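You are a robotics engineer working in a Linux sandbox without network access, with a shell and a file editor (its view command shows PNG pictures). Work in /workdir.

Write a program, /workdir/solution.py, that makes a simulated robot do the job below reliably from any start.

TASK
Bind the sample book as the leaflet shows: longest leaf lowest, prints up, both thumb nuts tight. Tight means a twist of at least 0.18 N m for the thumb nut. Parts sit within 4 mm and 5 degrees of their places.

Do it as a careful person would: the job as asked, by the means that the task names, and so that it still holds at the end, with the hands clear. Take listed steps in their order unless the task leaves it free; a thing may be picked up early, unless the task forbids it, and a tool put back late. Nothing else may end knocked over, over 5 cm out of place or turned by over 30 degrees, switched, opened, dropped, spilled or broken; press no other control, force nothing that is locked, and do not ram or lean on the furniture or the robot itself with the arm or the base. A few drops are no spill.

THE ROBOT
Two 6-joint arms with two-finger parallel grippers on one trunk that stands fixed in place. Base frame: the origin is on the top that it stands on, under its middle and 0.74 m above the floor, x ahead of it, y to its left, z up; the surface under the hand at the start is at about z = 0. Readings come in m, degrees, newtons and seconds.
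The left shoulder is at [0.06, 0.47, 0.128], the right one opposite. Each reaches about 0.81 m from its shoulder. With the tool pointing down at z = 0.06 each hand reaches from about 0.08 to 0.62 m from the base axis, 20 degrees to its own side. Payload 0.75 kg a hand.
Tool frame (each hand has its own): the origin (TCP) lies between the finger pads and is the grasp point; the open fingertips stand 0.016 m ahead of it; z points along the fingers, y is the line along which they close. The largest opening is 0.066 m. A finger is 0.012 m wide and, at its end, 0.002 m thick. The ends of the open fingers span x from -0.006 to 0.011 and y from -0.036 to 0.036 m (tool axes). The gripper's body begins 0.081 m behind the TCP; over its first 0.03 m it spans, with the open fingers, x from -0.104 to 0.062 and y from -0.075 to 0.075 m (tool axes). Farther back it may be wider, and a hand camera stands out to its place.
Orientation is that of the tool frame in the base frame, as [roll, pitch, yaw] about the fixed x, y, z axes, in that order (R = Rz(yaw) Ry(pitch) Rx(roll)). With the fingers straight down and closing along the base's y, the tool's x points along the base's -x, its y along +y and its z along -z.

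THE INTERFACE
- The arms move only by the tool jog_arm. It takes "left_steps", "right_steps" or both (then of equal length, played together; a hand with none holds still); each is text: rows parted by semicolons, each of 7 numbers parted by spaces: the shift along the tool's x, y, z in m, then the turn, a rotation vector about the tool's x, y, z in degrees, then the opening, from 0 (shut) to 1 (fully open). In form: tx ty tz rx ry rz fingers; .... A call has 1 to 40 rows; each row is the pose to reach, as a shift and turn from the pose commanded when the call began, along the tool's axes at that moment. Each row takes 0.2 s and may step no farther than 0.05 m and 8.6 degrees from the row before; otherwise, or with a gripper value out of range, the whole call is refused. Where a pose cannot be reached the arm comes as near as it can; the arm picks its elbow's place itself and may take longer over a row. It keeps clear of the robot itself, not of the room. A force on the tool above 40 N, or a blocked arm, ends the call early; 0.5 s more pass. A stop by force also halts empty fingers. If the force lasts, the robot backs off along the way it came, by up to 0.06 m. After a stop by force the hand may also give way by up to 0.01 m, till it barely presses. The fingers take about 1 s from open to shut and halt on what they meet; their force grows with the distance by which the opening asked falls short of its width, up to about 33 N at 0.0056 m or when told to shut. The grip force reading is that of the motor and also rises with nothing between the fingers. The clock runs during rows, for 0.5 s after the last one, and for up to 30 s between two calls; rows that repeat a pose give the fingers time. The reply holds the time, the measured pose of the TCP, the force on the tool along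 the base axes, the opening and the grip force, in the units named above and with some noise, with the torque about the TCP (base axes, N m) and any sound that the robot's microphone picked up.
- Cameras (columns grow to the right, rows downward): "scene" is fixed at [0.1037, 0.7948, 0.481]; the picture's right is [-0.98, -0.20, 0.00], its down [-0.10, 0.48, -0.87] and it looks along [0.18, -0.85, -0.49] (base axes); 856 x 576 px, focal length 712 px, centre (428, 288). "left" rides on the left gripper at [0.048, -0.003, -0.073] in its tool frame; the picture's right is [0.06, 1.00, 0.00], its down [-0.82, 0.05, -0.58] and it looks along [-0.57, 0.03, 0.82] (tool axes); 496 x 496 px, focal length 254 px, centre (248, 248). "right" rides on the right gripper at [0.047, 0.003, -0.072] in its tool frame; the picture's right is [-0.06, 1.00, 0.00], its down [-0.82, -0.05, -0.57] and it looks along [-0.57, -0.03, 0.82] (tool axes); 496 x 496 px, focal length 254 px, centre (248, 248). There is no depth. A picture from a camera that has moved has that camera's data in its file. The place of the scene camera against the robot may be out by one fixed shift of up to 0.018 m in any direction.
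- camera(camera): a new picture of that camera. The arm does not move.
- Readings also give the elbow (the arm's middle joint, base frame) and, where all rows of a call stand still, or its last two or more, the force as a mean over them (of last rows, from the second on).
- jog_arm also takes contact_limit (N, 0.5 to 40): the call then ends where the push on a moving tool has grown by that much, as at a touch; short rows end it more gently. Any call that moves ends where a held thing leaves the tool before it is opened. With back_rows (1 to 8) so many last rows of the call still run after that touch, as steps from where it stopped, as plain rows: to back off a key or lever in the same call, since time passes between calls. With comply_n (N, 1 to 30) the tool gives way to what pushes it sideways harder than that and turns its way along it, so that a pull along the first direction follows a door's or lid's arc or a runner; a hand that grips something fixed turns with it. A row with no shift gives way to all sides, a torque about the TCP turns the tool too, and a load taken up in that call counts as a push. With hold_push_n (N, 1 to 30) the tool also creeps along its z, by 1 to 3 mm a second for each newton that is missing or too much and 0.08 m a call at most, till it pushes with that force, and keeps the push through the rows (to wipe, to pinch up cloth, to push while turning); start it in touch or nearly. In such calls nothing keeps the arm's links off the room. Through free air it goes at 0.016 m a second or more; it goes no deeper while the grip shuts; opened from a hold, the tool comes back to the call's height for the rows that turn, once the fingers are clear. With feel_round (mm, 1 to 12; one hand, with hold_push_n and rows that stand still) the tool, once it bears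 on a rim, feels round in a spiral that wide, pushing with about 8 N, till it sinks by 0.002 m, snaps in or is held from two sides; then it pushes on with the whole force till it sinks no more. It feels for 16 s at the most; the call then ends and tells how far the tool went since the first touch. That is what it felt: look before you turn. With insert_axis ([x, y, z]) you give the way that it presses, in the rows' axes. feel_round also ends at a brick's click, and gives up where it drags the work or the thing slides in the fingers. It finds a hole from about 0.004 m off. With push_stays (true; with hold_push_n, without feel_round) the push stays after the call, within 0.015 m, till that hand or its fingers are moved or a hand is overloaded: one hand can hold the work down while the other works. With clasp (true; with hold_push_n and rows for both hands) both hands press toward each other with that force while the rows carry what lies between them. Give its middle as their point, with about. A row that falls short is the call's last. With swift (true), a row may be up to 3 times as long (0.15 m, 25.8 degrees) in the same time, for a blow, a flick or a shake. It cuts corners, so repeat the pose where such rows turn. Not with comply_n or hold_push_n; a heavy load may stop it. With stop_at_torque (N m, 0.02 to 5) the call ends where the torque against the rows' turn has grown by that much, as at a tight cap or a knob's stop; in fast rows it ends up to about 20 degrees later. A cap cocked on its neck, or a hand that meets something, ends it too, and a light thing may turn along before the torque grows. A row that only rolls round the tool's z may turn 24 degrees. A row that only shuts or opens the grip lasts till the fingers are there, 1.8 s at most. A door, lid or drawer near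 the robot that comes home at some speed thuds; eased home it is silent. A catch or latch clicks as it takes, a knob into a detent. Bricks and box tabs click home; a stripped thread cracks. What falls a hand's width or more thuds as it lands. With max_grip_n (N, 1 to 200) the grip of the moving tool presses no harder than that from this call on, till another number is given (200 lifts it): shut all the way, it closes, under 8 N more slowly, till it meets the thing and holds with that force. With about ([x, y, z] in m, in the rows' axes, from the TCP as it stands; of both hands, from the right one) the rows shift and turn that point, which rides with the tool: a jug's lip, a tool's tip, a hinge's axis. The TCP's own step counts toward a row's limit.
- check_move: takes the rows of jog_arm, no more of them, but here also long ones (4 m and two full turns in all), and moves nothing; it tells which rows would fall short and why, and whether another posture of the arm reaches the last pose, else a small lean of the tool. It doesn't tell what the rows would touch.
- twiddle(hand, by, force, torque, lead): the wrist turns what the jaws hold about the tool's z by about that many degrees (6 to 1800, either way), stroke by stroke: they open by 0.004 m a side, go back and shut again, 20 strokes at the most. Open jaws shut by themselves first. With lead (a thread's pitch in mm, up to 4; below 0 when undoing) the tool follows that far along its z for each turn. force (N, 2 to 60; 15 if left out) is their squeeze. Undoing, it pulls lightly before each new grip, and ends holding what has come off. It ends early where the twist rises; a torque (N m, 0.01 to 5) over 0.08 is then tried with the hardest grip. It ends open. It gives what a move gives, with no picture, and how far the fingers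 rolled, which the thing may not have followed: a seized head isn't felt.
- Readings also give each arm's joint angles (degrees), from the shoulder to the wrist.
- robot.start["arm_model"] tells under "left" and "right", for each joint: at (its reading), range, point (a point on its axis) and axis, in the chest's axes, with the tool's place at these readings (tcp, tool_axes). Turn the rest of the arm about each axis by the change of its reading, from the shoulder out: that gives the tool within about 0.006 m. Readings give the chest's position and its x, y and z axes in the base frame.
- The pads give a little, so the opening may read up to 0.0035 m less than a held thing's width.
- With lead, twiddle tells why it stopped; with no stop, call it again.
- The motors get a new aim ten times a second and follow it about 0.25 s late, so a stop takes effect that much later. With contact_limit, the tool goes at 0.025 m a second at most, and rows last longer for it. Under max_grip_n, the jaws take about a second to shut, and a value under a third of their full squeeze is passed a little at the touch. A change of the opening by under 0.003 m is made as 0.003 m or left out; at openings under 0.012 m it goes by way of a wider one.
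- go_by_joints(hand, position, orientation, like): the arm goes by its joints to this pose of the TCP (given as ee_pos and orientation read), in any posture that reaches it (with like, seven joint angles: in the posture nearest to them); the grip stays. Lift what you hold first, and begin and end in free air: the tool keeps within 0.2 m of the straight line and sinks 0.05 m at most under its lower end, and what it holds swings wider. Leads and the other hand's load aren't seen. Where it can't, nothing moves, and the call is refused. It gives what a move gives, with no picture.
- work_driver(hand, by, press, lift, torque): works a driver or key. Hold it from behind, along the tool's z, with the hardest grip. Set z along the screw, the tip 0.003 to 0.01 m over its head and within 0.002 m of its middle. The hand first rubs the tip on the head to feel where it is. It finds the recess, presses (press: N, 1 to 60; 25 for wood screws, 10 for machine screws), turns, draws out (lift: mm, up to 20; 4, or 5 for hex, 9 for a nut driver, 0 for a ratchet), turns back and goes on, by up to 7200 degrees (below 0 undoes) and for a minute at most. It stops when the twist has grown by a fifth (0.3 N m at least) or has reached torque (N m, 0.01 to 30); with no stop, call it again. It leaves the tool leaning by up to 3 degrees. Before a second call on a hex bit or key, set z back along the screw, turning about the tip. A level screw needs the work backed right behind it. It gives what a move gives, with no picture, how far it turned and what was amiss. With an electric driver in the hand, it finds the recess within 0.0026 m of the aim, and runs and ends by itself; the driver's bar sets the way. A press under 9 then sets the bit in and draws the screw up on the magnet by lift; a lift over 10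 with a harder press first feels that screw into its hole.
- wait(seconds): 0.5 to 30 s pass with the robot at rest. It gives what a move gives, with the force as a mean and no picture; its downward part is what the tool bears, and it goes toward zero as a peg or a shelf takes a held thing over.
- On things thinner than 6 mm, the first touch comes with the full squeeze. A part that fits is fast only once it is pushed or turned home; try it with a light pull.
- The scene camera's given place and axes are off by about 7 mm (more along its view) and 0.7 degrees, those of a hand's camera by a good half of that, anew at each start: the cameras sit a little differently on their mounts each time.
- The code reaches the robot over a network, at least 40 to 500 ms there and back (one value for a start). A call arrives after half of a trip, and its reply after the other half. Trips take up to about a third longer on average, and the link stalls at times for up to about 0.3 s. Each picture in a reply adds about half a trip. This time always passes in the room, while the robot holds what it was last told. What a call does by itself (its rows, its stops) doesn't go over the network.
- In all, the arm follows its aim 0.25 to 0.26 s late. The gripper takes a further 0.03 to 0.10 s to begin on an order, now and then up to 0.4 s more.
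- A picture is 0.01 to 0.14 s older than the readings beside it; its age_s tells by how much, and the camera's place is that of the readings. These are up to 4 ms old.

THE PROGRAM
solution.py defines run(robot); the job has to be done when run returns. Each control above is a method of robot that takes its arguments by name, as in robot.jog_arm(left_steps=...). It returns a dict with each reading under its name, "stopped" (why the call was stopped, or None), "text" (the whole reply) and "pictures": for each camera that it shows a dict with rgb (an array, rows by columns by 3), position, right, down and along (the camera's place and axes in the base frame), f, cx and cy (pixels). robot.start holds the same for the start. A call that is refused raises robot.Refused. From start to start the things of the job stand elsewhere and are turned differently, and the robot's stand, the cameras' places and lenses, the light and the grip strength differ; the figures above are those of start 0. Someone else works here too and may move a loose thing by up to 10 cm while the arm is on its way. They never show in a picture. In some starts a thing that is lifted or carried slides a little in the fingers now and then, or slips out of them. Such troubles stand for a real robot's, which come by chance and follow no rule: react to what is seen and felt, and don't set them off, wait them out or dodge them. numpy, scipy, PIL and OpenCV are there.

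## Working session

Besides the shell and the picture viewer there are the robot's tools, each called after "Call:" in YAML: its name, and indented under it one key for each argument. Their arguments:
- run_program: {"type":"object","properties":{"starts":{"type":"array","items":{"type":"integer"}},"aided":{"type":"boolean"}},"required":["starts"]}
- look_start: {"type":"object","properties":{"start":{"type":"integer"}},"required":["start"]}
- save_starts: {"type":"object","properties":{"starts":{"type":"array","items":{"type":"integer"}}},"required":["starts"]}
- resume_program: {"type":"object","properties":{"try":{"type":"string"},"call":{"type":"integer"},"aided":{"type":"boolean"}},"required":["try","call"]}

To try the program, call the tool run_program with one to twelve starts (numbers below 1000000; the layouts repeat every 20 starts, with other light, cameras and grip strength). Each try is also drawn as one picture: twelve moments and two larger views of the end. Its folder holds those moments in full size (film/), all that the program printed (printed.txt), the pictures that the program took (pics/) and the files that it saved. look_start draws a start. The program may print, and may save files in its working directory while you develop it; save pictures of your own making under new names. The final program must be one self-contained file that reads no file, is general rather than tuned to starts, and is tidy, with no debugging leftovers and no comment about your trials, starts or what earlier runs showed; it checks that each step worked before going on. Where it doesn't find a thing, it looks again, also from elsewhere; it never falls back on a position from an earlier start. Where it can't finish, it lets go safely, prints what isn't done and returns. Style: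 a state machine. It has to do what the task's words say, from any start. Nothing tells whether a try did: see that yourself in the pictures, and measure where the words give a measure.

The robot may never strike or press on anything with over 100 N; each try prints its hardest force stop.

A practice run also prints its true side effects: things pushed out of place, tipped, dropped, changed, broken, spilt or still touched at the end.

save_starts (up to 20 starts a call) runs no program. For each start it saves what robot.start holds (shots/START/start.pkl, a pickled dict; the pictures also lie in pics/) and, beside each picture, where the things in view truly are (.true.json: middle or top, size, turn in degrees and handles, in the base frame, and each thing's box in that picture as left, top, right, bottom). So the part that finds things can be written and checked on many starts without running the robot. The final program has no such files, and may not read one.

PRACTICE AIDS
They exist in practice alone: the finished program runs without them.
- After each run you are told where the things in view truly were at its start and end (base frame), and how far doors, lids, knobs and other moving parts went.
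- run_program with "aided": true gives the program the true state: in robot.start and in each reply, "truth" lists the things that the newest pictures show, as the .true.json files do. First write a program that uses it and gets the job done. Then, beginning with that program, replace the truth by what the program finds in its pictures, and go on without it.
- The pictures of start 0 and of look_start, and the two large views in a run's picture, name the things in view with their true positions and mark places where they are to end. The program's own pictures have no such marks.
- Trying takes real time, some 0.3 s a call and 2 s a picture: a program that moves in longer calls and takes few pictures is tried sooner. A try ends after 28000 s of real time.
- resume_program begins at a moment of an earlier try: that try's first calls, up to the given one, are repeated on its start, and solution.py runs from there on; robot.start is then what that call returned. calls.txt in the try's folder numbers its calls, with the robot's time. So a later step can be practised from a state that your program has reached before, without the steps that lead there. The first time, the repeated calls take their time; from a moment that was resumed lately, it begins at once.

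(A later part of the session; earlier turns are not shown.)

View /workdir/pics/a.png

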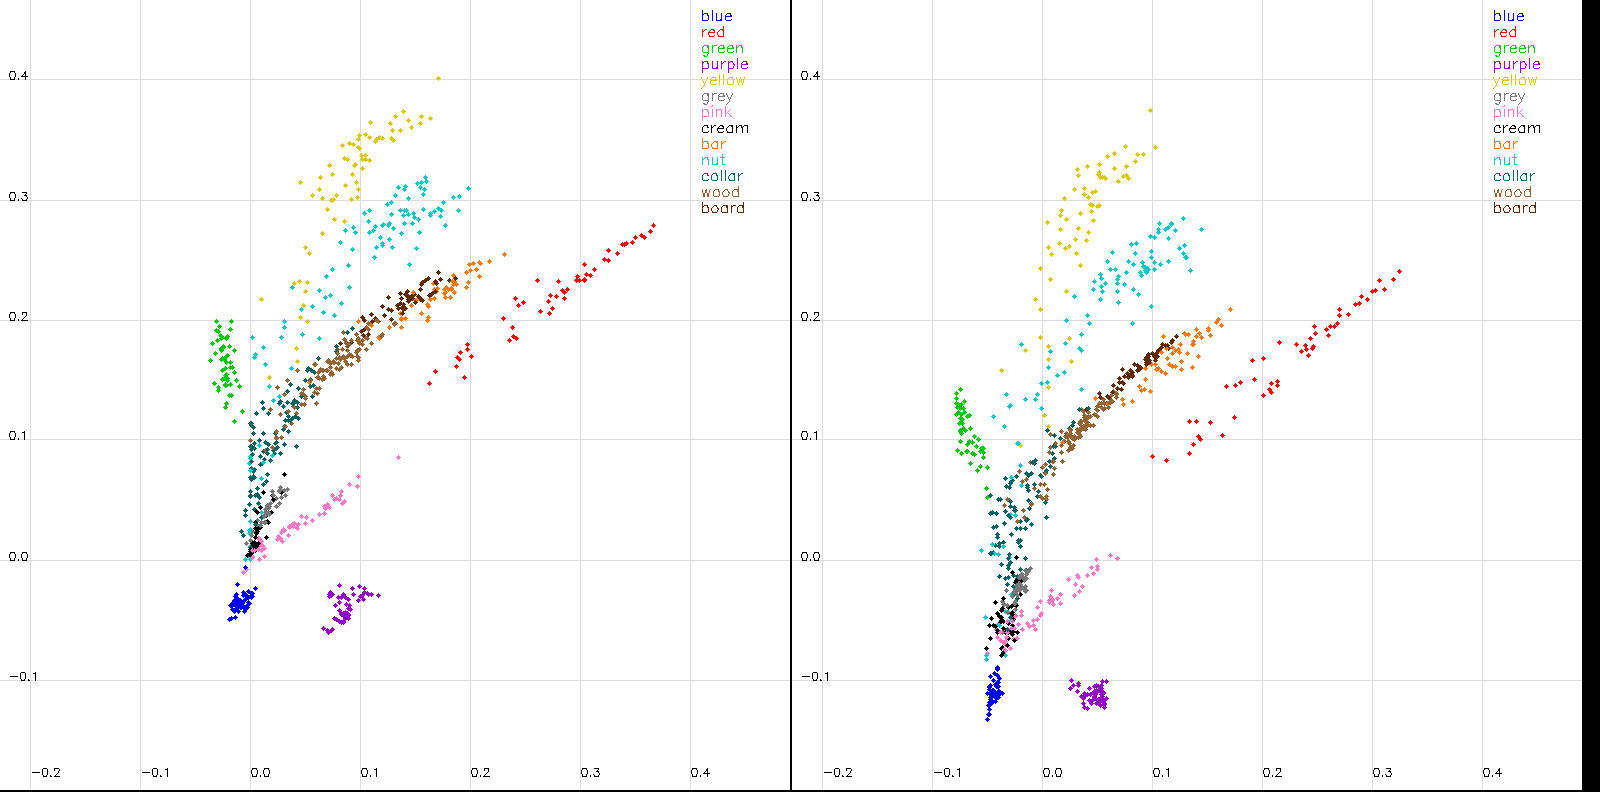

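```bash
cd /workdir; ls; ls dev src; wc -l src/*.py; cat src/a_head.py src/b_arm.py
```

```text
dev
pics
runs
shots
solution.py
src
start0
tab.py
dev:
base.py
c1.py
c2.py
data1.pkl
dump.py
e1.py
e2.py
e3.py
g1.py
g2.py
g3.py
g4.py
lat.pkl
lat.py
mk.py
mont.py
mounts.pkl
p1.py
p2.py
plot.py
r1.py
shim.py
sol.py
sv.py
t1.py
t2.py
t3.py
t4.py
t5.py
t6.py
t7.py
t8.py
tab2.py
u1.py
u2.py
u3.py
u4.py
ut.py
vis.py
zoom.py

src:
a_head.py
b_arm.py
c_vision.py
d_outline.py
e_scene.py
   85 src/a_head.py
  264 src/b_arm.py
  208 src/c_vision.py
  124 src/d_outline.py
  113 src/e_scene.py
  794 total
"""Binds the sample book: leaves (longest first), spacer collars, binding bar, thumb nuts.

Lengths are in mm and angles in degrees. The world frame lies on the table under the middle of the
book back, with y along the book and away from its posts. Each arm learns where it truly is in that
frame from the print on the book back, as its hand camera sees it.
"""
import functools
import itertools

import cv2
import numpy as np
from scipy import ndimage
from scipy.spatial.transform import Rotation

# ---------------------------------------------------------------- poses


def frame(rotation=None, shift=(0, 0, 0)):
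    pose = np.eye(4)
    if rotation is not None:
        pose[:3, :3] = rotation
    pose[:3, 3] = shift
    return pose


def shifted(x=0.0, y=0.0, z=0.0):
    return frame(shift=(x, y, z))


def twist(motion):
    """Pose from a rotation vector and a shift."""
    motion = np.asarray(motion, float)
    return frame(cv2.Rodrigues(np.radians(motion[:3]))[0], motion[3:])


def untwist(pose):
    return np.r_[Rotation.from_matrix(pose[:3, :3]).as_rotvec(degrees=True), pose[:3, 3]]


def inverse(pose):
    return frame(pose[:3, :3].T, -pose[:3, 3] @ pose[:3, :3])


def apply(pose, points):
    return np.asarray(points, float) @ pose[:3, :3].T + pose[:3, 3]


def flat(x, y, z=0.0, yaw=0.0):
    return twist([0, 0, yaw, x, y, z])


def yaw_of(pose):
    return np.degrees(np.arctan2(pose[1, 0], pose[0, 0]))


def tilt_of(pose):
    return np.degrees(np.arccos(np.clip(pose[2, 2], -1, 1)))


def wrapped(angle):
    return (angle + 180) % 360 - 180


def pointing_down(x, y, z, yaw, pitch=0.0):
    """Tool pose with its camera side towards yaw, and that side raised by pitch."""
    return flat(x, y, z, yaw) @ np.diag([1.0, -1, -1, 1]) @ twist([0, pitch, 0, 0, 0, 0])


def between(a, b, share):
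    step = untwist(inverse(a) @ b)
    return a @ twist(step * share)


def box_corners(low, high):
    return np.array(list(itertools.product(*zip(low, high))), float)


def grid(xs, ys, z):
    return np.stack(np.broadcast_arrays(xs[:, None], ys[None, :], float(z)), -1)


class Trouble(Exception):
    """A step did not work out."""


# ---------------------------------------------------------------- arms

JOINTS = [0, 1, 3, 4, 5, 6]
OPENING = 66.0
CAMERA_MOUNTS = {
    "left": frame(Rotation.from_euler("xyz", [-35.1, 0, 86.6], degrees=True).as_matrix(), (48, -3, -73)),
    "right": frame(Rotation.from_euler("xyz", [-35.1, 0, 93.4], degrees=True).as_matrix(), (48, 3, -73)),
}


def camera_pose(picture):
    axes = np.c_[picture["right"], picture["down"], picture["along"]]
    return frame(Rotation.from_matrix(axes).as_matrix(), np.array(picture["position"]) * 1000)


def tool_reading(reply, side):
    turn = Rotation.from_euler("xyz", reply[side + "_orientation"], degrees=True)
    return frame(turn.as_matrix(), np.array(reply[side + "_ee_pos"]) * 1000)


class Chain:
    """The kinematics of one arm as the robot itself reckons them, in the base frame."""

    WEIGHT_CARRIED = 9.8 * np.array([.8, .9, .9]) * (np.arange(6)[:, None] <= [1, 2, 5])

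    def __init__(self, model, chest):
        self.rest = np.array(model["at"])[JOINTS]
        self.limits = np.array(model["range"])[JOINTS]
        self.points = (np.array(model["point"])[JOINTS] + chest) * 1000
        axes = np.array(model["axis"])[JOINTS]
        self.axes = axes / np.linalg.norm(axes, axis=1)[:, None]
        turn = Rotation.from_matrix(np.array(model["tool_axes"]).T)
        self.tool = frame(turn.as_matrix(), (np.array(model["tcp"]) + chest) * 1000)

    def links(self, joints):
        """Tool pose, and a point and the axis of each joint."""
        turn, shift = np.eye(3), np.zeros(3)
        points, axes = np.empty((6, 3)), np.empty((6, 3))
        for i, angle in enumerate(np.radians(joints - self.rest)):
            points[i], axes[i] = turn @ self.points[i] + shift, turn @ self.axes[i]
            turn = turn @ cv2.Rodrigues(self.axes[i] * angle)[0]
            shift = points[i] - turn @ self.points[i]
        return frame(turn, shift) @ self.tool, points, axes

    def forward(self, joints):
        return self.links(joints)[0]

    def load(self, joints):
        """Torque of the arm's own weight at each joint, in N m."""
        tool, points, axes = self.links(joints)
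        masses = np.array([points[1] + points[2], points[2] + points[4], points[4] + tool[:3, 3]]) / 2
        lever = masses[None] - points[:, None]
        moment = axes[:, None, 1] * lever[..., 0] - axes[:, None, 0] * lever[..., 1]
        return (moment * self.WEIGHT_CARRIED).sum(1) / 1000

    def solve(self, goal, seed):
        joints = np.array(seed, float)
        for _ in range(25):
            tool, points, axes = self.links(joints)
            turn = np.radians(untwist(goal @ inverse(tool))[:3])
            error = np.r_[goal[:3, 3] - tool[:3, 3], turn * 200]
            if np.linalg.norm(error) < .01:
                return joints
            slope = np.c_[np.cross(axes, tool[:3, 3] - points), axes * 200].T
            step = np.degrees(np.linalg.solve(slope.T @ slope + 5 * np.eye(6), slope.T @ error))
            joints += step * min(1, 30 / np.abs(step).max())
        return None

    def seed(self, goal):
        """Joint angles of the usual elbow-up posture, near to those that reach the goal."""
        tool, points, _ = self.links(self.rest)
        wrist = apply(goal @ inverse(tool), points[4])
        bearing = [np.degrees(np.arctan2(*(p - points[0])[1::-1])) for p in (points[4], wrist)]
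        joints = np.array([self.rest[0] + wrapped(bearing[1] - bearing[0]) * self.axes[0, 2], 10, 70, 0, 100, 0])
        tool, _, axes = self.links(joints)
        joints[5] = wrapped((yaw_of(goal) - yaw_of(tool)) * np.sign(axes[5, 2]))
        return joints


class Calibration:
    """Kalman filter from the joint readings to the true pose of the hand camera in the world.

    The rows of the state are: place of the base, joint offsets, joint sag for each N m, place of the
    camera on the hand, and joint play, which holds only as long as the joints move little.
    """

    SPREAD = np.array([[.1, .1, 5, 50, 50, 3], [.7, 1, 1, 3.5, 2, 3.5], [.01, .2, .3, .5, .5, .01], [.4, .4, .4, 4, 4, 4],
                       [.1, .1, .1, .15, .15, .15]])

    def __init__(self, chain, mount):
        self.chain, self.mount = chain, mount
        self.state = np.zeros((5, 6))
        self.covariance = np.diag(self.SPREAD.ravel() ** 2)
        self.joints = chain.rest

    @property
    def base(self):
        return twist(self.state[0])

    def camera(self, joints, state=None):
        base, offset, sag, mount, play = self.state if state is None else state
        tool = self.chain.forward(joints + offset + play + sag * self.chain.load(joints))
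        return twist(base) @ tool @ twist(mount) @ self.mount

    def solve(self, camera, seed=None):
        """Joint readings at which the camera has this pose, or None."""
        base, offset, sag, mount, play = self.state
        goal = inverse(twist(base)) @ camera @ inverse(twist(mount) @ self.mount)
        bent = self.chain.solve(goal, self.chain.seed(goal) if seed is None else seed)
        if bent is None:
            return None
        joints = bent - offset - play
        return joints - sag * self.chain.load(joints - sag * self.chain.load(joints))

    def moved_to(self, joints):
        kept = np.ones((5, 6))
        kept[4] = np.exp(-np.abs(joints - self.joints) / 3 - .03)
        self.joints = joints
        self.state *= kept
        self.covariance *= np.outer(kept, kept)
        self.covariance += np.diag(((1 - kept ** 2) * self.SPREAD ** 2).ravel())

    def _slope(self, state):
        back = inverse(self.camera(self.joints, state))
        steps = np.eye(30).reshape(30, 5, 6) * .01
        return np.array([untwist(self.camera(self.joints, state + step) @ back) / .01 for step in steps]).T

    def camera_covariance(self):
        slope = self._slope(self.state)
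        return slope @ self.covariance @ slope.T

    def _gain(self, slope, noise):
        return self.covariance @ slope.T @ np.linalg.inv(slope @ self.covariance @ slope.T + noise)

    def observe_camera(self, camera, noise):
        state = self.state
        for _ in range(3):
            slope = self._slope(state)
            gain = self._gain(slope, noise)
            miss = untwist(camera @ inverse(self.camera(self.joints, state))) + slope @ (state - self.state).ravel()
            state = self.state + (gain @ miss).reshape(5, 6)
        self.state = state
        self.covariance -= gain @ slope @ self.covariance

    def observe_row(self, row, value, spread):
        slope = np.eye(30)[6 * row:6 * row + 6]
        gain = self._gain(slope, np.diag(np.square(spread)))
        self.state = self.state + (gain @ (value - self.state[row])).reshape(5, 6)
        self.covariance -= gain @ slope @ self.covariance


class Arm:
    """Moves one arm to true poses in the world, making up for the friction in its soft joints."""

    STILL = np.array([.025, .03, .03, .08, .08, .2])

    def __init__(self, robot, side):
        start = robot.start
        self.robot, self.side = robot, side
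        self.chain = Chain(start["arm_model"][side], np.array(start["chest position"]))
        self.mount = CAMERA_MOUNTS[side]
        self.calibration = Calibration(self.chain, self.mount)
        self.given_mount = inverse(tool_reading(start, side)) @ camera_pose(start["pictures"][side])
        self.opening = OPENING
        self.held = self.grasp = None
        self.take_readings(start, anchor=True)

    def take_readings(self, reply, anchor=False):
        rough = np.array(reply[self.side + "_joint angles"])[JOINTS]
        fine = self.chain.solve(tool_reading(reply, self.side), rough)
        self.joints = rough if fine is None else fine
        self.width = reply[self.side + "_gripper_width"] * 1000
        self.calibration.moved_to(self.joints)
        if anchor:
            self.aim, self.trim = self.joints.copy(), np.zeros(6)

    def tool(self, joints=None):
        return self.calibration.camera(self.joints if joints is None else joints) @ inverse(self.mount)

    def solve(self, tool, seed=None, margin=1.0):
        """Joint readings that put the tool at this pose, or None if it is out of reach."""
        joints = self.calibration.solve(tool @ self.mount, seed)
        if joints is None:
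            return None
        low, high = self.chain.limits.T
        inside = (joints > low + margin + 1).all() and (joints < high - margin - 1).all()
        return joints if inside and joints[2] > low[2] + 3 * margin else None

    def _friction(self, joints):
        """How far each joint's aim has to lead it before it moves."""
        return np.array([.13, .17 + .08 * abs(self.chain.load(joints)[1]), .4, .18, .18, .15])

    def _jog(self, aims, **options):
        """Sends the aim through these joint angles."""
        poses = [self.chain.forward(self.aim)]
        dense = []
        for before, after in zip([self.aim] + aims, aims):
            for count in itertools.count(1):
                leg = [before + (after - before) * (k + 1) / count for k in range(count)]
                leg_poses = [self.chain.forward(aim) for aim in leg]
                steps = np.array([untwist(inverse(a) @ b) for a, b in zip(poses[-1:] + leg_poses, leg_poses)])
                if np.linalg.norm(steps[:, :3], axis=1).max() < 8 and np.linalg.norm(steps[:, 3:], axis=1).max() < 36:
                    break
            dense += leg
            poses += leg_poses
        for first in range(0, len(dense), 40):
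            rows = [np.r_[np.roll(untwist(inverse(poses[first]) @ pose), 3) / [1e3, 1e3, 1e3, 1, 1, 1],
                          self.opening / OPENING] for pose in poses[first + 1:first + 41]]
            text = "; ".join(" ".join(f"{value:.6f}" for value in row) for row in rows)
            reply = self.robot.jog_arm(**{self.side + "_steps": text}, **options)
            self.aim = dense[first + len(rows) - 1]
            self.take_readings(reply)
            if reply["stopped"] or np.abs(self.aim - self.joints).max() > 6:
                self.take_readings(reply, anchor=True)
                raise Trouble(f"the {self.side} arm was stopped ({reply['stopped']})")

    def follow(self, path, learn=True):
        """Goes through these joint readings; with learn, what is left over corrects later moves."""
        aims, before, lead = [], self.joints, self.aim - self.joints
        for joints in path:
            moving = np.abs(joints - before) > self.STILL
            way = np.sign(joints - before)
            new_lead = np.where(moving, self.trim + way * self._friction(joints), lead)
            if np.abs(new_lead - lead).max() > .2:
                aims.append(before + new_lead)
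            before, lead = np.where(moving, joints, before), new_lead
            aims.append(before + lead)
        self._jog(aims)
        if learn:
            self.trim = np.clip(self.trim + np.where(moving, before - self.joints, 0), -2, 2)

    def line(self, goal, step=12.0, learn=True):
        """Goes straight to a pose close by."""
        start = self.tool()
        count = max(1, int(np.ceil(np.linalg.norm(goal[:3, 3] - start[:3, 3]) / step)))
        path = [self.joints]
        for k in range(count):
            path.append(self.solve(between(start, goal, (k + 1) / count), path[-1], margin=0))
            if path[-1] is None:
                raise Trouble(f"a pose is out of the {self.side} arm's reach")
        self.follow(path[1:], learn)

    def settle(self, goal, tolerance=.5, tries=4):
        """Goes straight to a pose in free air and corrects until it is met."""
        for _ in range(tries):
            miss = untwist(inverse(self.tool()) @ goal)
            if np.linalg.norm(miss[3:]) < tolerance and np.linalg.norm(miss[:3]) < tolerance:
                break
            self.line(goal)

    def fingers(self, opening, force=200):
        self.opening = opening
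        self._jog([self.aim] * 3, max_grip_n=force)

    def picture(self):
        data = self.robot.camera(camera=self.side)["pictures"][self.side]
        joints = self.chain.solve(camera_pose(data) @ inverse(self.given_mount), self.joints)
        if joints is not None:
            self.joints = self.calibration.joints = joints
        picture = Picture(data, self.calibration.camera(self.joints))
        picture.hide_fingers(self.tool(), self.width)
        return picture
```

```bash
cd /workdir; cat src/c_vision.py src/d_outline.py
```

```text
# ---------------------------------------------------------------- pictures

FINGERTIP = 16.25


def finger_outline(width, sign):
    """Corners of a finger as its hand camera sees them, in the tool frame: outer edge, tip, inner edge."""
    corners = np.array([[17.03, 19.25, -25.1], [8.3, 2.42, FINGERTIP], [8.55, -.12, FINGERTIP],
                        [-1.39, -.12, FINGERTIP], [-20.22, 5.22, -35.1]])
    return (corners + [0, width / 2, 0]) * [1, sign, 1]


def sample(image, pixels, border=cv2.BORDER_CONSTANT):
    pixels = np.clip(pixels, -1e4, 1e4).astype(np.float32)
    return cv2.remap(image, pixels[..., 0], pixels[..., 1], cv2.INTER_LINEAR, borderMode=border)


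def blurred(image, sigma):
    return cv2.GaussianBlur(image.astype(np.float32), (0, 0), sigma)


def local_mean(image, weight, sigma):
    return blurred(image * weight, sigma) / (blurred(weight, sigma) + 1e-6)


class Picture:
    """A hand camera's picture, with the camera's pose in the world and the pixels that show the scene."""

    def __init__(self, data, camera):
        self.rgb = np.asarray(data["rgb"], np.float32)
        self.log = np.log(self.rgb @ np.float32([.3, .6, .1]) + 8)
        self.focal, self.middle = data["f"], np.array([data["cx"], data["cy"]]) - .5
        self.camera = camera
        self.free = np.zeros(self.rgb.shape[:2], np.float32)
        self.free[2:-18, 2:-2] = 1

    def smooth(self):
        return blurred(self.rgb, .6)

    def ridges(self):
        """Strength of colour edges (0 to 1) at each pixel, as a vector at twice the angle of their normal."""
        down, right = (slope / (self.smooth.mean(2, keepdims=True) + 60) for slope in np.gradient(self.smooth, axis=(0, 1)))
        ridges = np.dstack([(right ** 2 - down ** 2).sum(2), 2 * (right * down).sum(2)])
        return ridges / ((right ** 2 + down ** 2).sum(2, keepdims=True) + .07 ** 2)

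    def project(self, points, camera=None):
        seen = apply(inverse(self.camera if camera is None else camera), points)
        return self.focal * seen[..., :2] / np.maximum(seen[..., 2:], 1) + self.middle

    def hide_fingers(self, tool, width):
        for sign in (-1, 1):
            outer, *tip, inner = self.project(apply(tool, finger_outline(width, sign)))
            outline = [tip[0] + 6 * (outer - tip[0]), *tip, tip[2] + 8 * (inner - tip[2])]
            self._blank(self.free, np.array(outline + [[outline[0][0], outline[-1][1]]]), 5)

    def without(self, solids):
        """The free pixels less those that these solids, given by their corners, may cover."""
        free = self.free.copy()
        for corners in solids:
            self._blank(free, self.project(corners), 3)
        return free

    @staticmethod
    def _blank(mask, pixels, margin):
        hull = cv2.convexHull(np.clip(pixels, -2e4, 2e4).round().astype(np.int32))
        cv2.fillConvexPoly(mask, hull, 0)
        cv2.polylines(mask, [hull], True, 0, 2 * margin)


# ---------------------------------------------------------------- the print on the book back

BOARD_TOP = 14.0
BOARD_HALF = np.array([58.0, 118.0])
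PRINT_PERIOD = np.array([45.623, 26.189])
PRINT_PHASE = np.array([12.996, 14.891])
PRINT_WAVES = [(7, 7, -139), (2, 2, 119), (8, 8, 105), (6, 6, 103), (3, 5, -87), (4, 4, -78), (1, 3, 75),
               (9, 9, -72), (3, 1, 72), (5, 3, -53), (9, 5, 43), (3, 7, -33), (6, 4, 33), (7, 5, 33),
               (9, 7, 32), (6, 8, -30), (1, 9, 29), (10, 2, -28), (13, 3, -27), (7, 9, 25)]


def lozenge_print(points, blur):
    """Brightness of the book back's lozenge print at points of the world, blurred by so many mm."""
    phase = np.arange(128) / 128 * 2 * np.pi
    tile = sum(size * np.exp(-2 * np.sum((np.pi * blur * np.array([h, k]) / PRINT_PERIOD) ** 2))
               * np.outer(np.cos(k * phase), np.cos(h * phase)) for h, k, size in PRINT_WAVES)
    cells = (points[..., :2] - PRINT_PHASE) / PRINT_PERIOD % 1 * 128
    return sample((tile / tile.std()).astype(np.float32), cells, cv2.BORDER_WRAP)


def print_match(seen, model, weight, sigma):
    """Local correlation between a picture of the board's plane and the print."""
    spread = local_mean(seen * seen, weight, sigma) + 1e-4
    return local_mean(seen * model, weight, sigma) / np.sqrt(spread * local_mean(model * model, weight, sigma) + 1e-9)


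def align_print(picture, free, camera, covariance, low, high, blurs):
    """Refines the camera's pose on the print between the corners low and high.

    Gives the pose, the information that the picture holds on it, and the matching area in square mm.
    """
    prior, stiffness = camera, np.linalg.inv(covariance)
    for blur in blurs:
        cell = max(.6, blur / 2)
        points = grid(np.arange(low[0], high[0], cell), np.arange(low[1], high[1], cell), BOARD_TOP)
        weight = (sample(free, picture.project(points, camera)) > .99).astype(np.float32)
        if weight.sum() * cell ** 2 < 300:
            return prior, np.zeros((6, 6)), 0.0
        model = lozenge_print(points, np.hypot(blur, .25))
        along_x, along_y = (slope[weight > 0] for slope in np.gradient(model, cell))
        model = model - local_mean(model, weight, 5 / cell)
        used = points[weight > 0]
        for _ in range(4):
            seen = local_mean(sample(picture.log, picture.project(points, camera)), weight, blur / cell)
            seen -= local_mean(seen, weight, 5 / cell)
            match = print_match(seen, model, weight, 5 / cell)[weight > 0]
            gain = np.sqrt(local_mean(seen ** 2, weight, 8 / cell) / (local_mean(model ** 2, weight, 8 / cell) + 1e-6))
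            error = (seen / (gain + .002) - model)[weight > 0]
            ray = used - camera[:3, 3]
            pull = np.c_[along_x, along_y, -(along_x * ray[:, 0] + along_y * ray[:, 1]) / ray[:, 2]]
            slope = np.c_[np.radians(np.cross(used, pull)), pull]
            trust = np.clip(match + .3, .1, 1) ** 3 / (1 + error ** 2) * (cell / (4 + 4 * blur)) ** 2
            information = (slope.T * trust) @ slope
            pull_back = stiffness @ untwist(camera @ inverse(prior))
            camera = twist(np.linalg.solve(information + stiffness, (slope.T * trust) @ error - pull_back)) @ camera
    return camera, information, float((match > .55).sum() * cell ** 2)


def slide_onto_print(picture, free, reach):
    """The camera's pose, shifted by up to reach to where the picture best matches the print."""
    cell, pad = 1.0, int(reach)
    xs, ys = (np.arange(-half - pad, half + pad, cell) for half in BOARD_HALF)
    points = grid(xs, ys, BOARD_TOP)
    pixels = picture.project(points[pad:-pad, pad:-pad])
    weight = (sample(free, pixels) > .99).astype(np.float32)
    seen = local_mean(sample(picture.log, pixels), weight, 1)
    seen = np.clip(seen - local_mean(seen, weight, 4), -.15, .15) * weight
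    column, row = cv2.minMaxLoc(cv2.matchTemplate(lozenge_print(points, 1), seen, cv2.TM_CCORR))[3]
    return shifted(row - pad, column - pad) @ picture.camera


def print_guesses(picture):
    """Places and turns of the world frame that fit a patch of the picture to the print, best first."""
    cell, radius = 1.5, 33
    x, y = picture.camera[:2, 3]
    xs, ys = np.arange(x - 330, x + 330, cell), np.arange(y - 330, y + 330, cell)
    pixels = picture.project(grid(xs, ys, BOARD_TOP))
    weight = sample(picture.free, pixels)
    seen = local_mean(sample(picture.log, pixels), weight, 1.5 / cell)
    seen = (seen - local_mean(seen, weight, 4 / cell)) * weight
    seen /= np.sqrt(blurred(seen ** 2, 8 / cell)) + .005
    span = np.arange(-radius, radius + .1, cell)
    patch = grid(span, span, 0)
    guesses = []
    for yaw in range(0, 180, 5):
        model = lozenge_print(apply(flat(*PRINT_PHASE, 0, -yaw), patch), 1.5) * (np.linalg.norm(patch, axis=2) < radius)
        _, score, _, (column, row) = cv2.minMaxLoc(cv2.matchTemplate(seen, model, cv2.TM_CCORR))
        guesses.append((score, flat(xs[row] + radius, ys[column] + radius, 0, yaw) @ shifted(*-PRINT_PHASE)))
    return [guess for _, guess in sorted(guesses, key=lambda pair: -pair[0])[:4]]


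def place_outline(picture, camera):
    """Of the frames that the repeating print allows, the one whose board best covers the print seen.

    Gives the camera's pose in that frame and the share of the board that shows the print.
    """
    cell = 1.25
    span = np.arange(-260, 260, cell)
    points = grid(span, span, BOARD_TOP)
    pixels = picture.project(points, camera)
    weight = sample(picture.free, pixels)
    seen = local_mean(sample(picture.log, pixels), weight, 1 / cell)
    seen -= local_mean(seen, weight, 4 / cell)
    match = print_match(seen, lozenge_print(points, 1.2), weight, 3 / cell) * weight
    size = tuple((2 * BOARD_HALF[::-1] / cell).round().astype(int))
    cover, shown = cv2.blur(match - .3 * weight, size), cv2.blur(np.float32(match > .4), size)
    options = []
    for i, j, yaw in itertools.product(range(-6, 7), range(-12, 13), (0, 180)):
        if (i + j) % 2 == 0:
            board = flat(*(PRINT_PHASE + PRINT_PERIOD * [i, j] / 2), 0, yaw) @ shifted(*-PRINT_PHASE)
            row, column = ((board[:2, 3] - span[0]) / cell).round().astype(int)
            options.append((cover[row, column], shown[row, column], board))
    _, share, board = max(options, key=lambda option: option[0])
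    return inverse(board) @ camera, share


def find_board(picture):
    """The camera's pose in the world from one picture, and the share of the board seen; or None, 0."""
    loose = np.diag(np.square([4, 4, 6, 25, 25, 15]))
    best = None, 0.0
    for guess in print_guesses(picture):
        camera = inverse(guess) @ picture.camera
        for radius, blurs in ((33, (2, 1.2)), (55, (2, 1.2))):
            camera, _, area = align_print(picture, picture.free, camera, loose,
                                          PRINT_PHASE - radius, PRINT_PHASE + radius, blurs)
        if area < 2000:
            continue
        for _ in range(2):
            camera, share = place_outline(picture, camera)
            camera, _, _ = align_print(picture, picture.free, camera, loose, 2 - BOARD_HALF, BOARD_HALF - 2, (2, 1))
        if share > best[1]:
            best = camera, share
        if share > .7:
            break
    return best


# ---------------------------------------------------------------- fitting outlines to pictures


def strokes(corners, length):
    """Short strokes along a line of corners. An outline has its material on its left, as the camera sees it."""
    runs = [np.linspace(a, b, max(1, round(np.linalg.norm(np.subtract(b, a)) / length)) + 1)
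            for a, b in zip(corners, corners[1:])]
    return np.concatenate([np.stack([run[:-1], run[1:]], 1) for run in runs])


def arc(x, y, z, radius, first, last, count):
    angles = np.radians(np.linspace(first, last, count + 1))
    radius = radius / np.cos((angles[1] - angles[0]) / 2)
    return strokes(np.c_[x + radius * np.cos(angles), y + radius * np.sin(angles), np.full(count + 1, z)], 1e3)


class OutlineFit:
    """The pose at which a thing's outline best matches a picture, near to a given pose.

    spread tells how far off that pose may be (turns and shifts along the thing's own axes); face holds
    points of the thing from which its colours are learnt.
    """

    def __init__(self, picture, free, outline, face, pose, spread):
        self.picture, self.free, self.outline = picture, free, outline
        self.start = self.pose = pose
        self.spread = np.array(spread, float)
        self.seen = self.hit = np.zeros(len(outline), bool)
        self.contrast = 0.0
        pixels = picture.project(apply(pose, face))
        colours = sample(picture.rgb, pixels[None])[0][sample(free, pixels[None])[0] > .99]
        if len(colours) > 10:
            self._search(colours)
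            self._refine()

    def _linearised(self):
        """Middle and outward normal of each stroke in the picture, and how the middles move with the pose."""
        ends = self.picture.project(apply(self.pose, self.outline))
        along = ends[:, 1] - ends[:, 0]
        normals = np.c_[-along[:, 1], along[:, 0]] / (np.linalg.norm(along, axis=1)[:, None] + 1e-9)
        points = self.outline.mean(1)
        middles = self.picture.project(apply(self.pose, points))
        moved = [self.picture.project(apply(self.pose @ twist(step), points)) for step in np.eye(6) * .1]
        return middles, normals, (np.stack(moved, -1) - middles[..., None]) / .1

    def _likeness(self, colours, middles, normals):
        """For each pixel, how well its colour goes with the thing's rather than with what is round it."""
        around = (middles[:, None] + normals[:, None] * np.arange(-24, 25, 2)[:, None]).reshape(1, -1, 2)
        around = sample(self.picture.rgb, around, cv2.BORDER_REPLICATE)[0]
        own, both = (ndimage.gaussian_filter(np.histogramdd(pixels, 20, [(0, 256)] * 3)[0], .8) / len(pixels)
                     for pixels in (colours, around))
        cells = (self.picture.rgb * (20 / 256)).astype(int)
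        return np.minimum(own / (both + 2e-4), 1)[cells[..., 0], cells[..., 1], cells[..., 2]].astype(np.float32)

    def _search(self, colours):
        rng = np.random.default_rng(0)
        covariance = np.diag(self.spread ** 2)
        likeness = self._likeness(colours, *self._linearised()[:2])
        for _ in range(9):
            middles, normals, slopes = self._linearised()
            motions = np.r_[np.zeros((1, 6)), rng.multivariate_normal(np.zeros(6), covariance, 400)]
            pixels = middles + np.einsum("nij,kj->kni", slopes, motions)
            scatter = np.median(np.einsum("kni,ni->kn", pixels - middles, normals).std(0))
            blur = float(np.clip(.4 * scatter, .7, 5))
            ridges = sample(blurred(self.picture.ridges, blur), pixels) * (1 + .4 * blur)
            across = ridges[..., 0] * (normals[:, 0] ** 2 - normals[:, 1] ** 2) + 2 * ridges[..., 1] * normals.prod(1)
            soft, step = blurred(likeness, blur), normals * (1.5 + blur)
            fall = sample(soft, pixels - step) - sample(soft, pixels + step)
            free = sample(self.free, pixels)
            drift = (untwist(inverse(self.start) @ self.pose) + motions) / self.spread
            scores = ((across + fall) * free).sum(1) / (free.sum(1) + 10) - .004 * (drift ** 2).sum(1)
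            best = motions[np.argsort(-scores)[:30]]
            self.pose = self.pose @ twist(best[:10].mean(0))
            covariance = .15 * covariance + 1.2 * np.cov(best.T)
        self.contrast = float((fall[0] * free[0]).sum() / (free[0].sum() + 10))

    def _refine(self):
        offsets = np.arange(-4, 4.01, .25)
        stiffness = np.diag(np.r_[self.spread, .25] ** -2)
        for window in (2, 1.2, .8, .8):
            middles, normals, slopes = self._linearised()
            pixels = middles[:, None] + normals[:, None] * offsets[:, None]
            profile = sample(self.picture.smooth, pixels)
            rise = np.linalg.norm(profile[:, 4:] - profile[:, :-4], axis=2) / (profile.mean((1, 2))[:, None] + 60)
            places = offsets[3:-3]
            peaks = (rise[:, 1:-1] >= rise[:, :-2]) & (rise[:, 1:-1] > rise[:, 2:])
            pick = np.argmax(peaks * rise[:, 1:-1] * np.exp(-.5 * (places / (1.5 * window)) ** 2), 1)
            before, top, after = (rise[np.arange(len(pick)), pick + k] for k in range(3))
            miss = places[pick] + np.clip(.125 * (after - before) / (2 * top - before - after + 1e-6), -.2, .2)
            self.seen = sample(self.free, middles[None])[0] > .99
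            strength = self.seen * peaks.any(1) * top / (top + .06)
            slope = np.c_[np.einsum("ni,nij->nj", normals, slopes), np.ones(len(miss))]
            drift, step = np.r_[untwist(inverse(self.start) @ self.pose), 0], np.zeros(7)
            for _ in range(5):
                weight = strength / (1 + ((miss - slope @ step) / (.5 * window)) ** 2) ** 2 / .6 ** 2
                step = np.linalg.solve((slope.T * weight) @ slope + stiffness,
                                       (slope.T * weight) @ miss - stiffness @ drift)
            self.pose = self.pose @ twist(step[:6])
            self.hit = (strength > .3) & (np.abs(miss - slope @ step) < .7)

    def share(self, which=slice(None)):
        """Share of these strokes, where they are in view, that lie on an edge in the picture."""
        return self.hit[which].sum() / (self.seen[which].sum() + 1)


def fit_camera_mount(pictures, mount):
    """The camera's true pose on its hand, from the open fingers' outline in its pictures."""
    brightest = np.max([picture.rgb for picture in pictures], 0)
    data = dict(rgb=brightest, f=pictures[0].focal, cx=pictures[0].middle[0] + .5, cy=pictures[0].middle[1] + .5)
    picture = Picture(data, mount)
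    corners = [finger_outline(OPENING, sign) for sign in (-1, 1)]
    edges = [strokes(line, 1.5) for finger in corners for line in (finger[:2], finger[2:])]
    half = len(edges) // 2
    outline = np.concatenate([edge[:, ::-1] for edge in edges[:half]] + edges[half:])
    face = np.concatenate([np.linspace(finger[1:4].mean(0), finger[[0, 4]].mean(0), 40)[15:] for finger in corners])
    centred = shifted(*-mount[:3, 3])
    for start in np.r_[np.zeros((1, 3)), 4 * np.eye(3), -4 * np.eye(3)]:
        fit = OutlineFit(picture, picture.free, apply(centred, outline), apply(centred, face),
                         shifted(*mount[:3, 3] + start), [.35, .35, .35, 4, 4, 4])
        if fit.share() > .8:
            return inverse(fit.pose @ centred) @ mount
    raise Trouble("the fingers' outline was not found")
```

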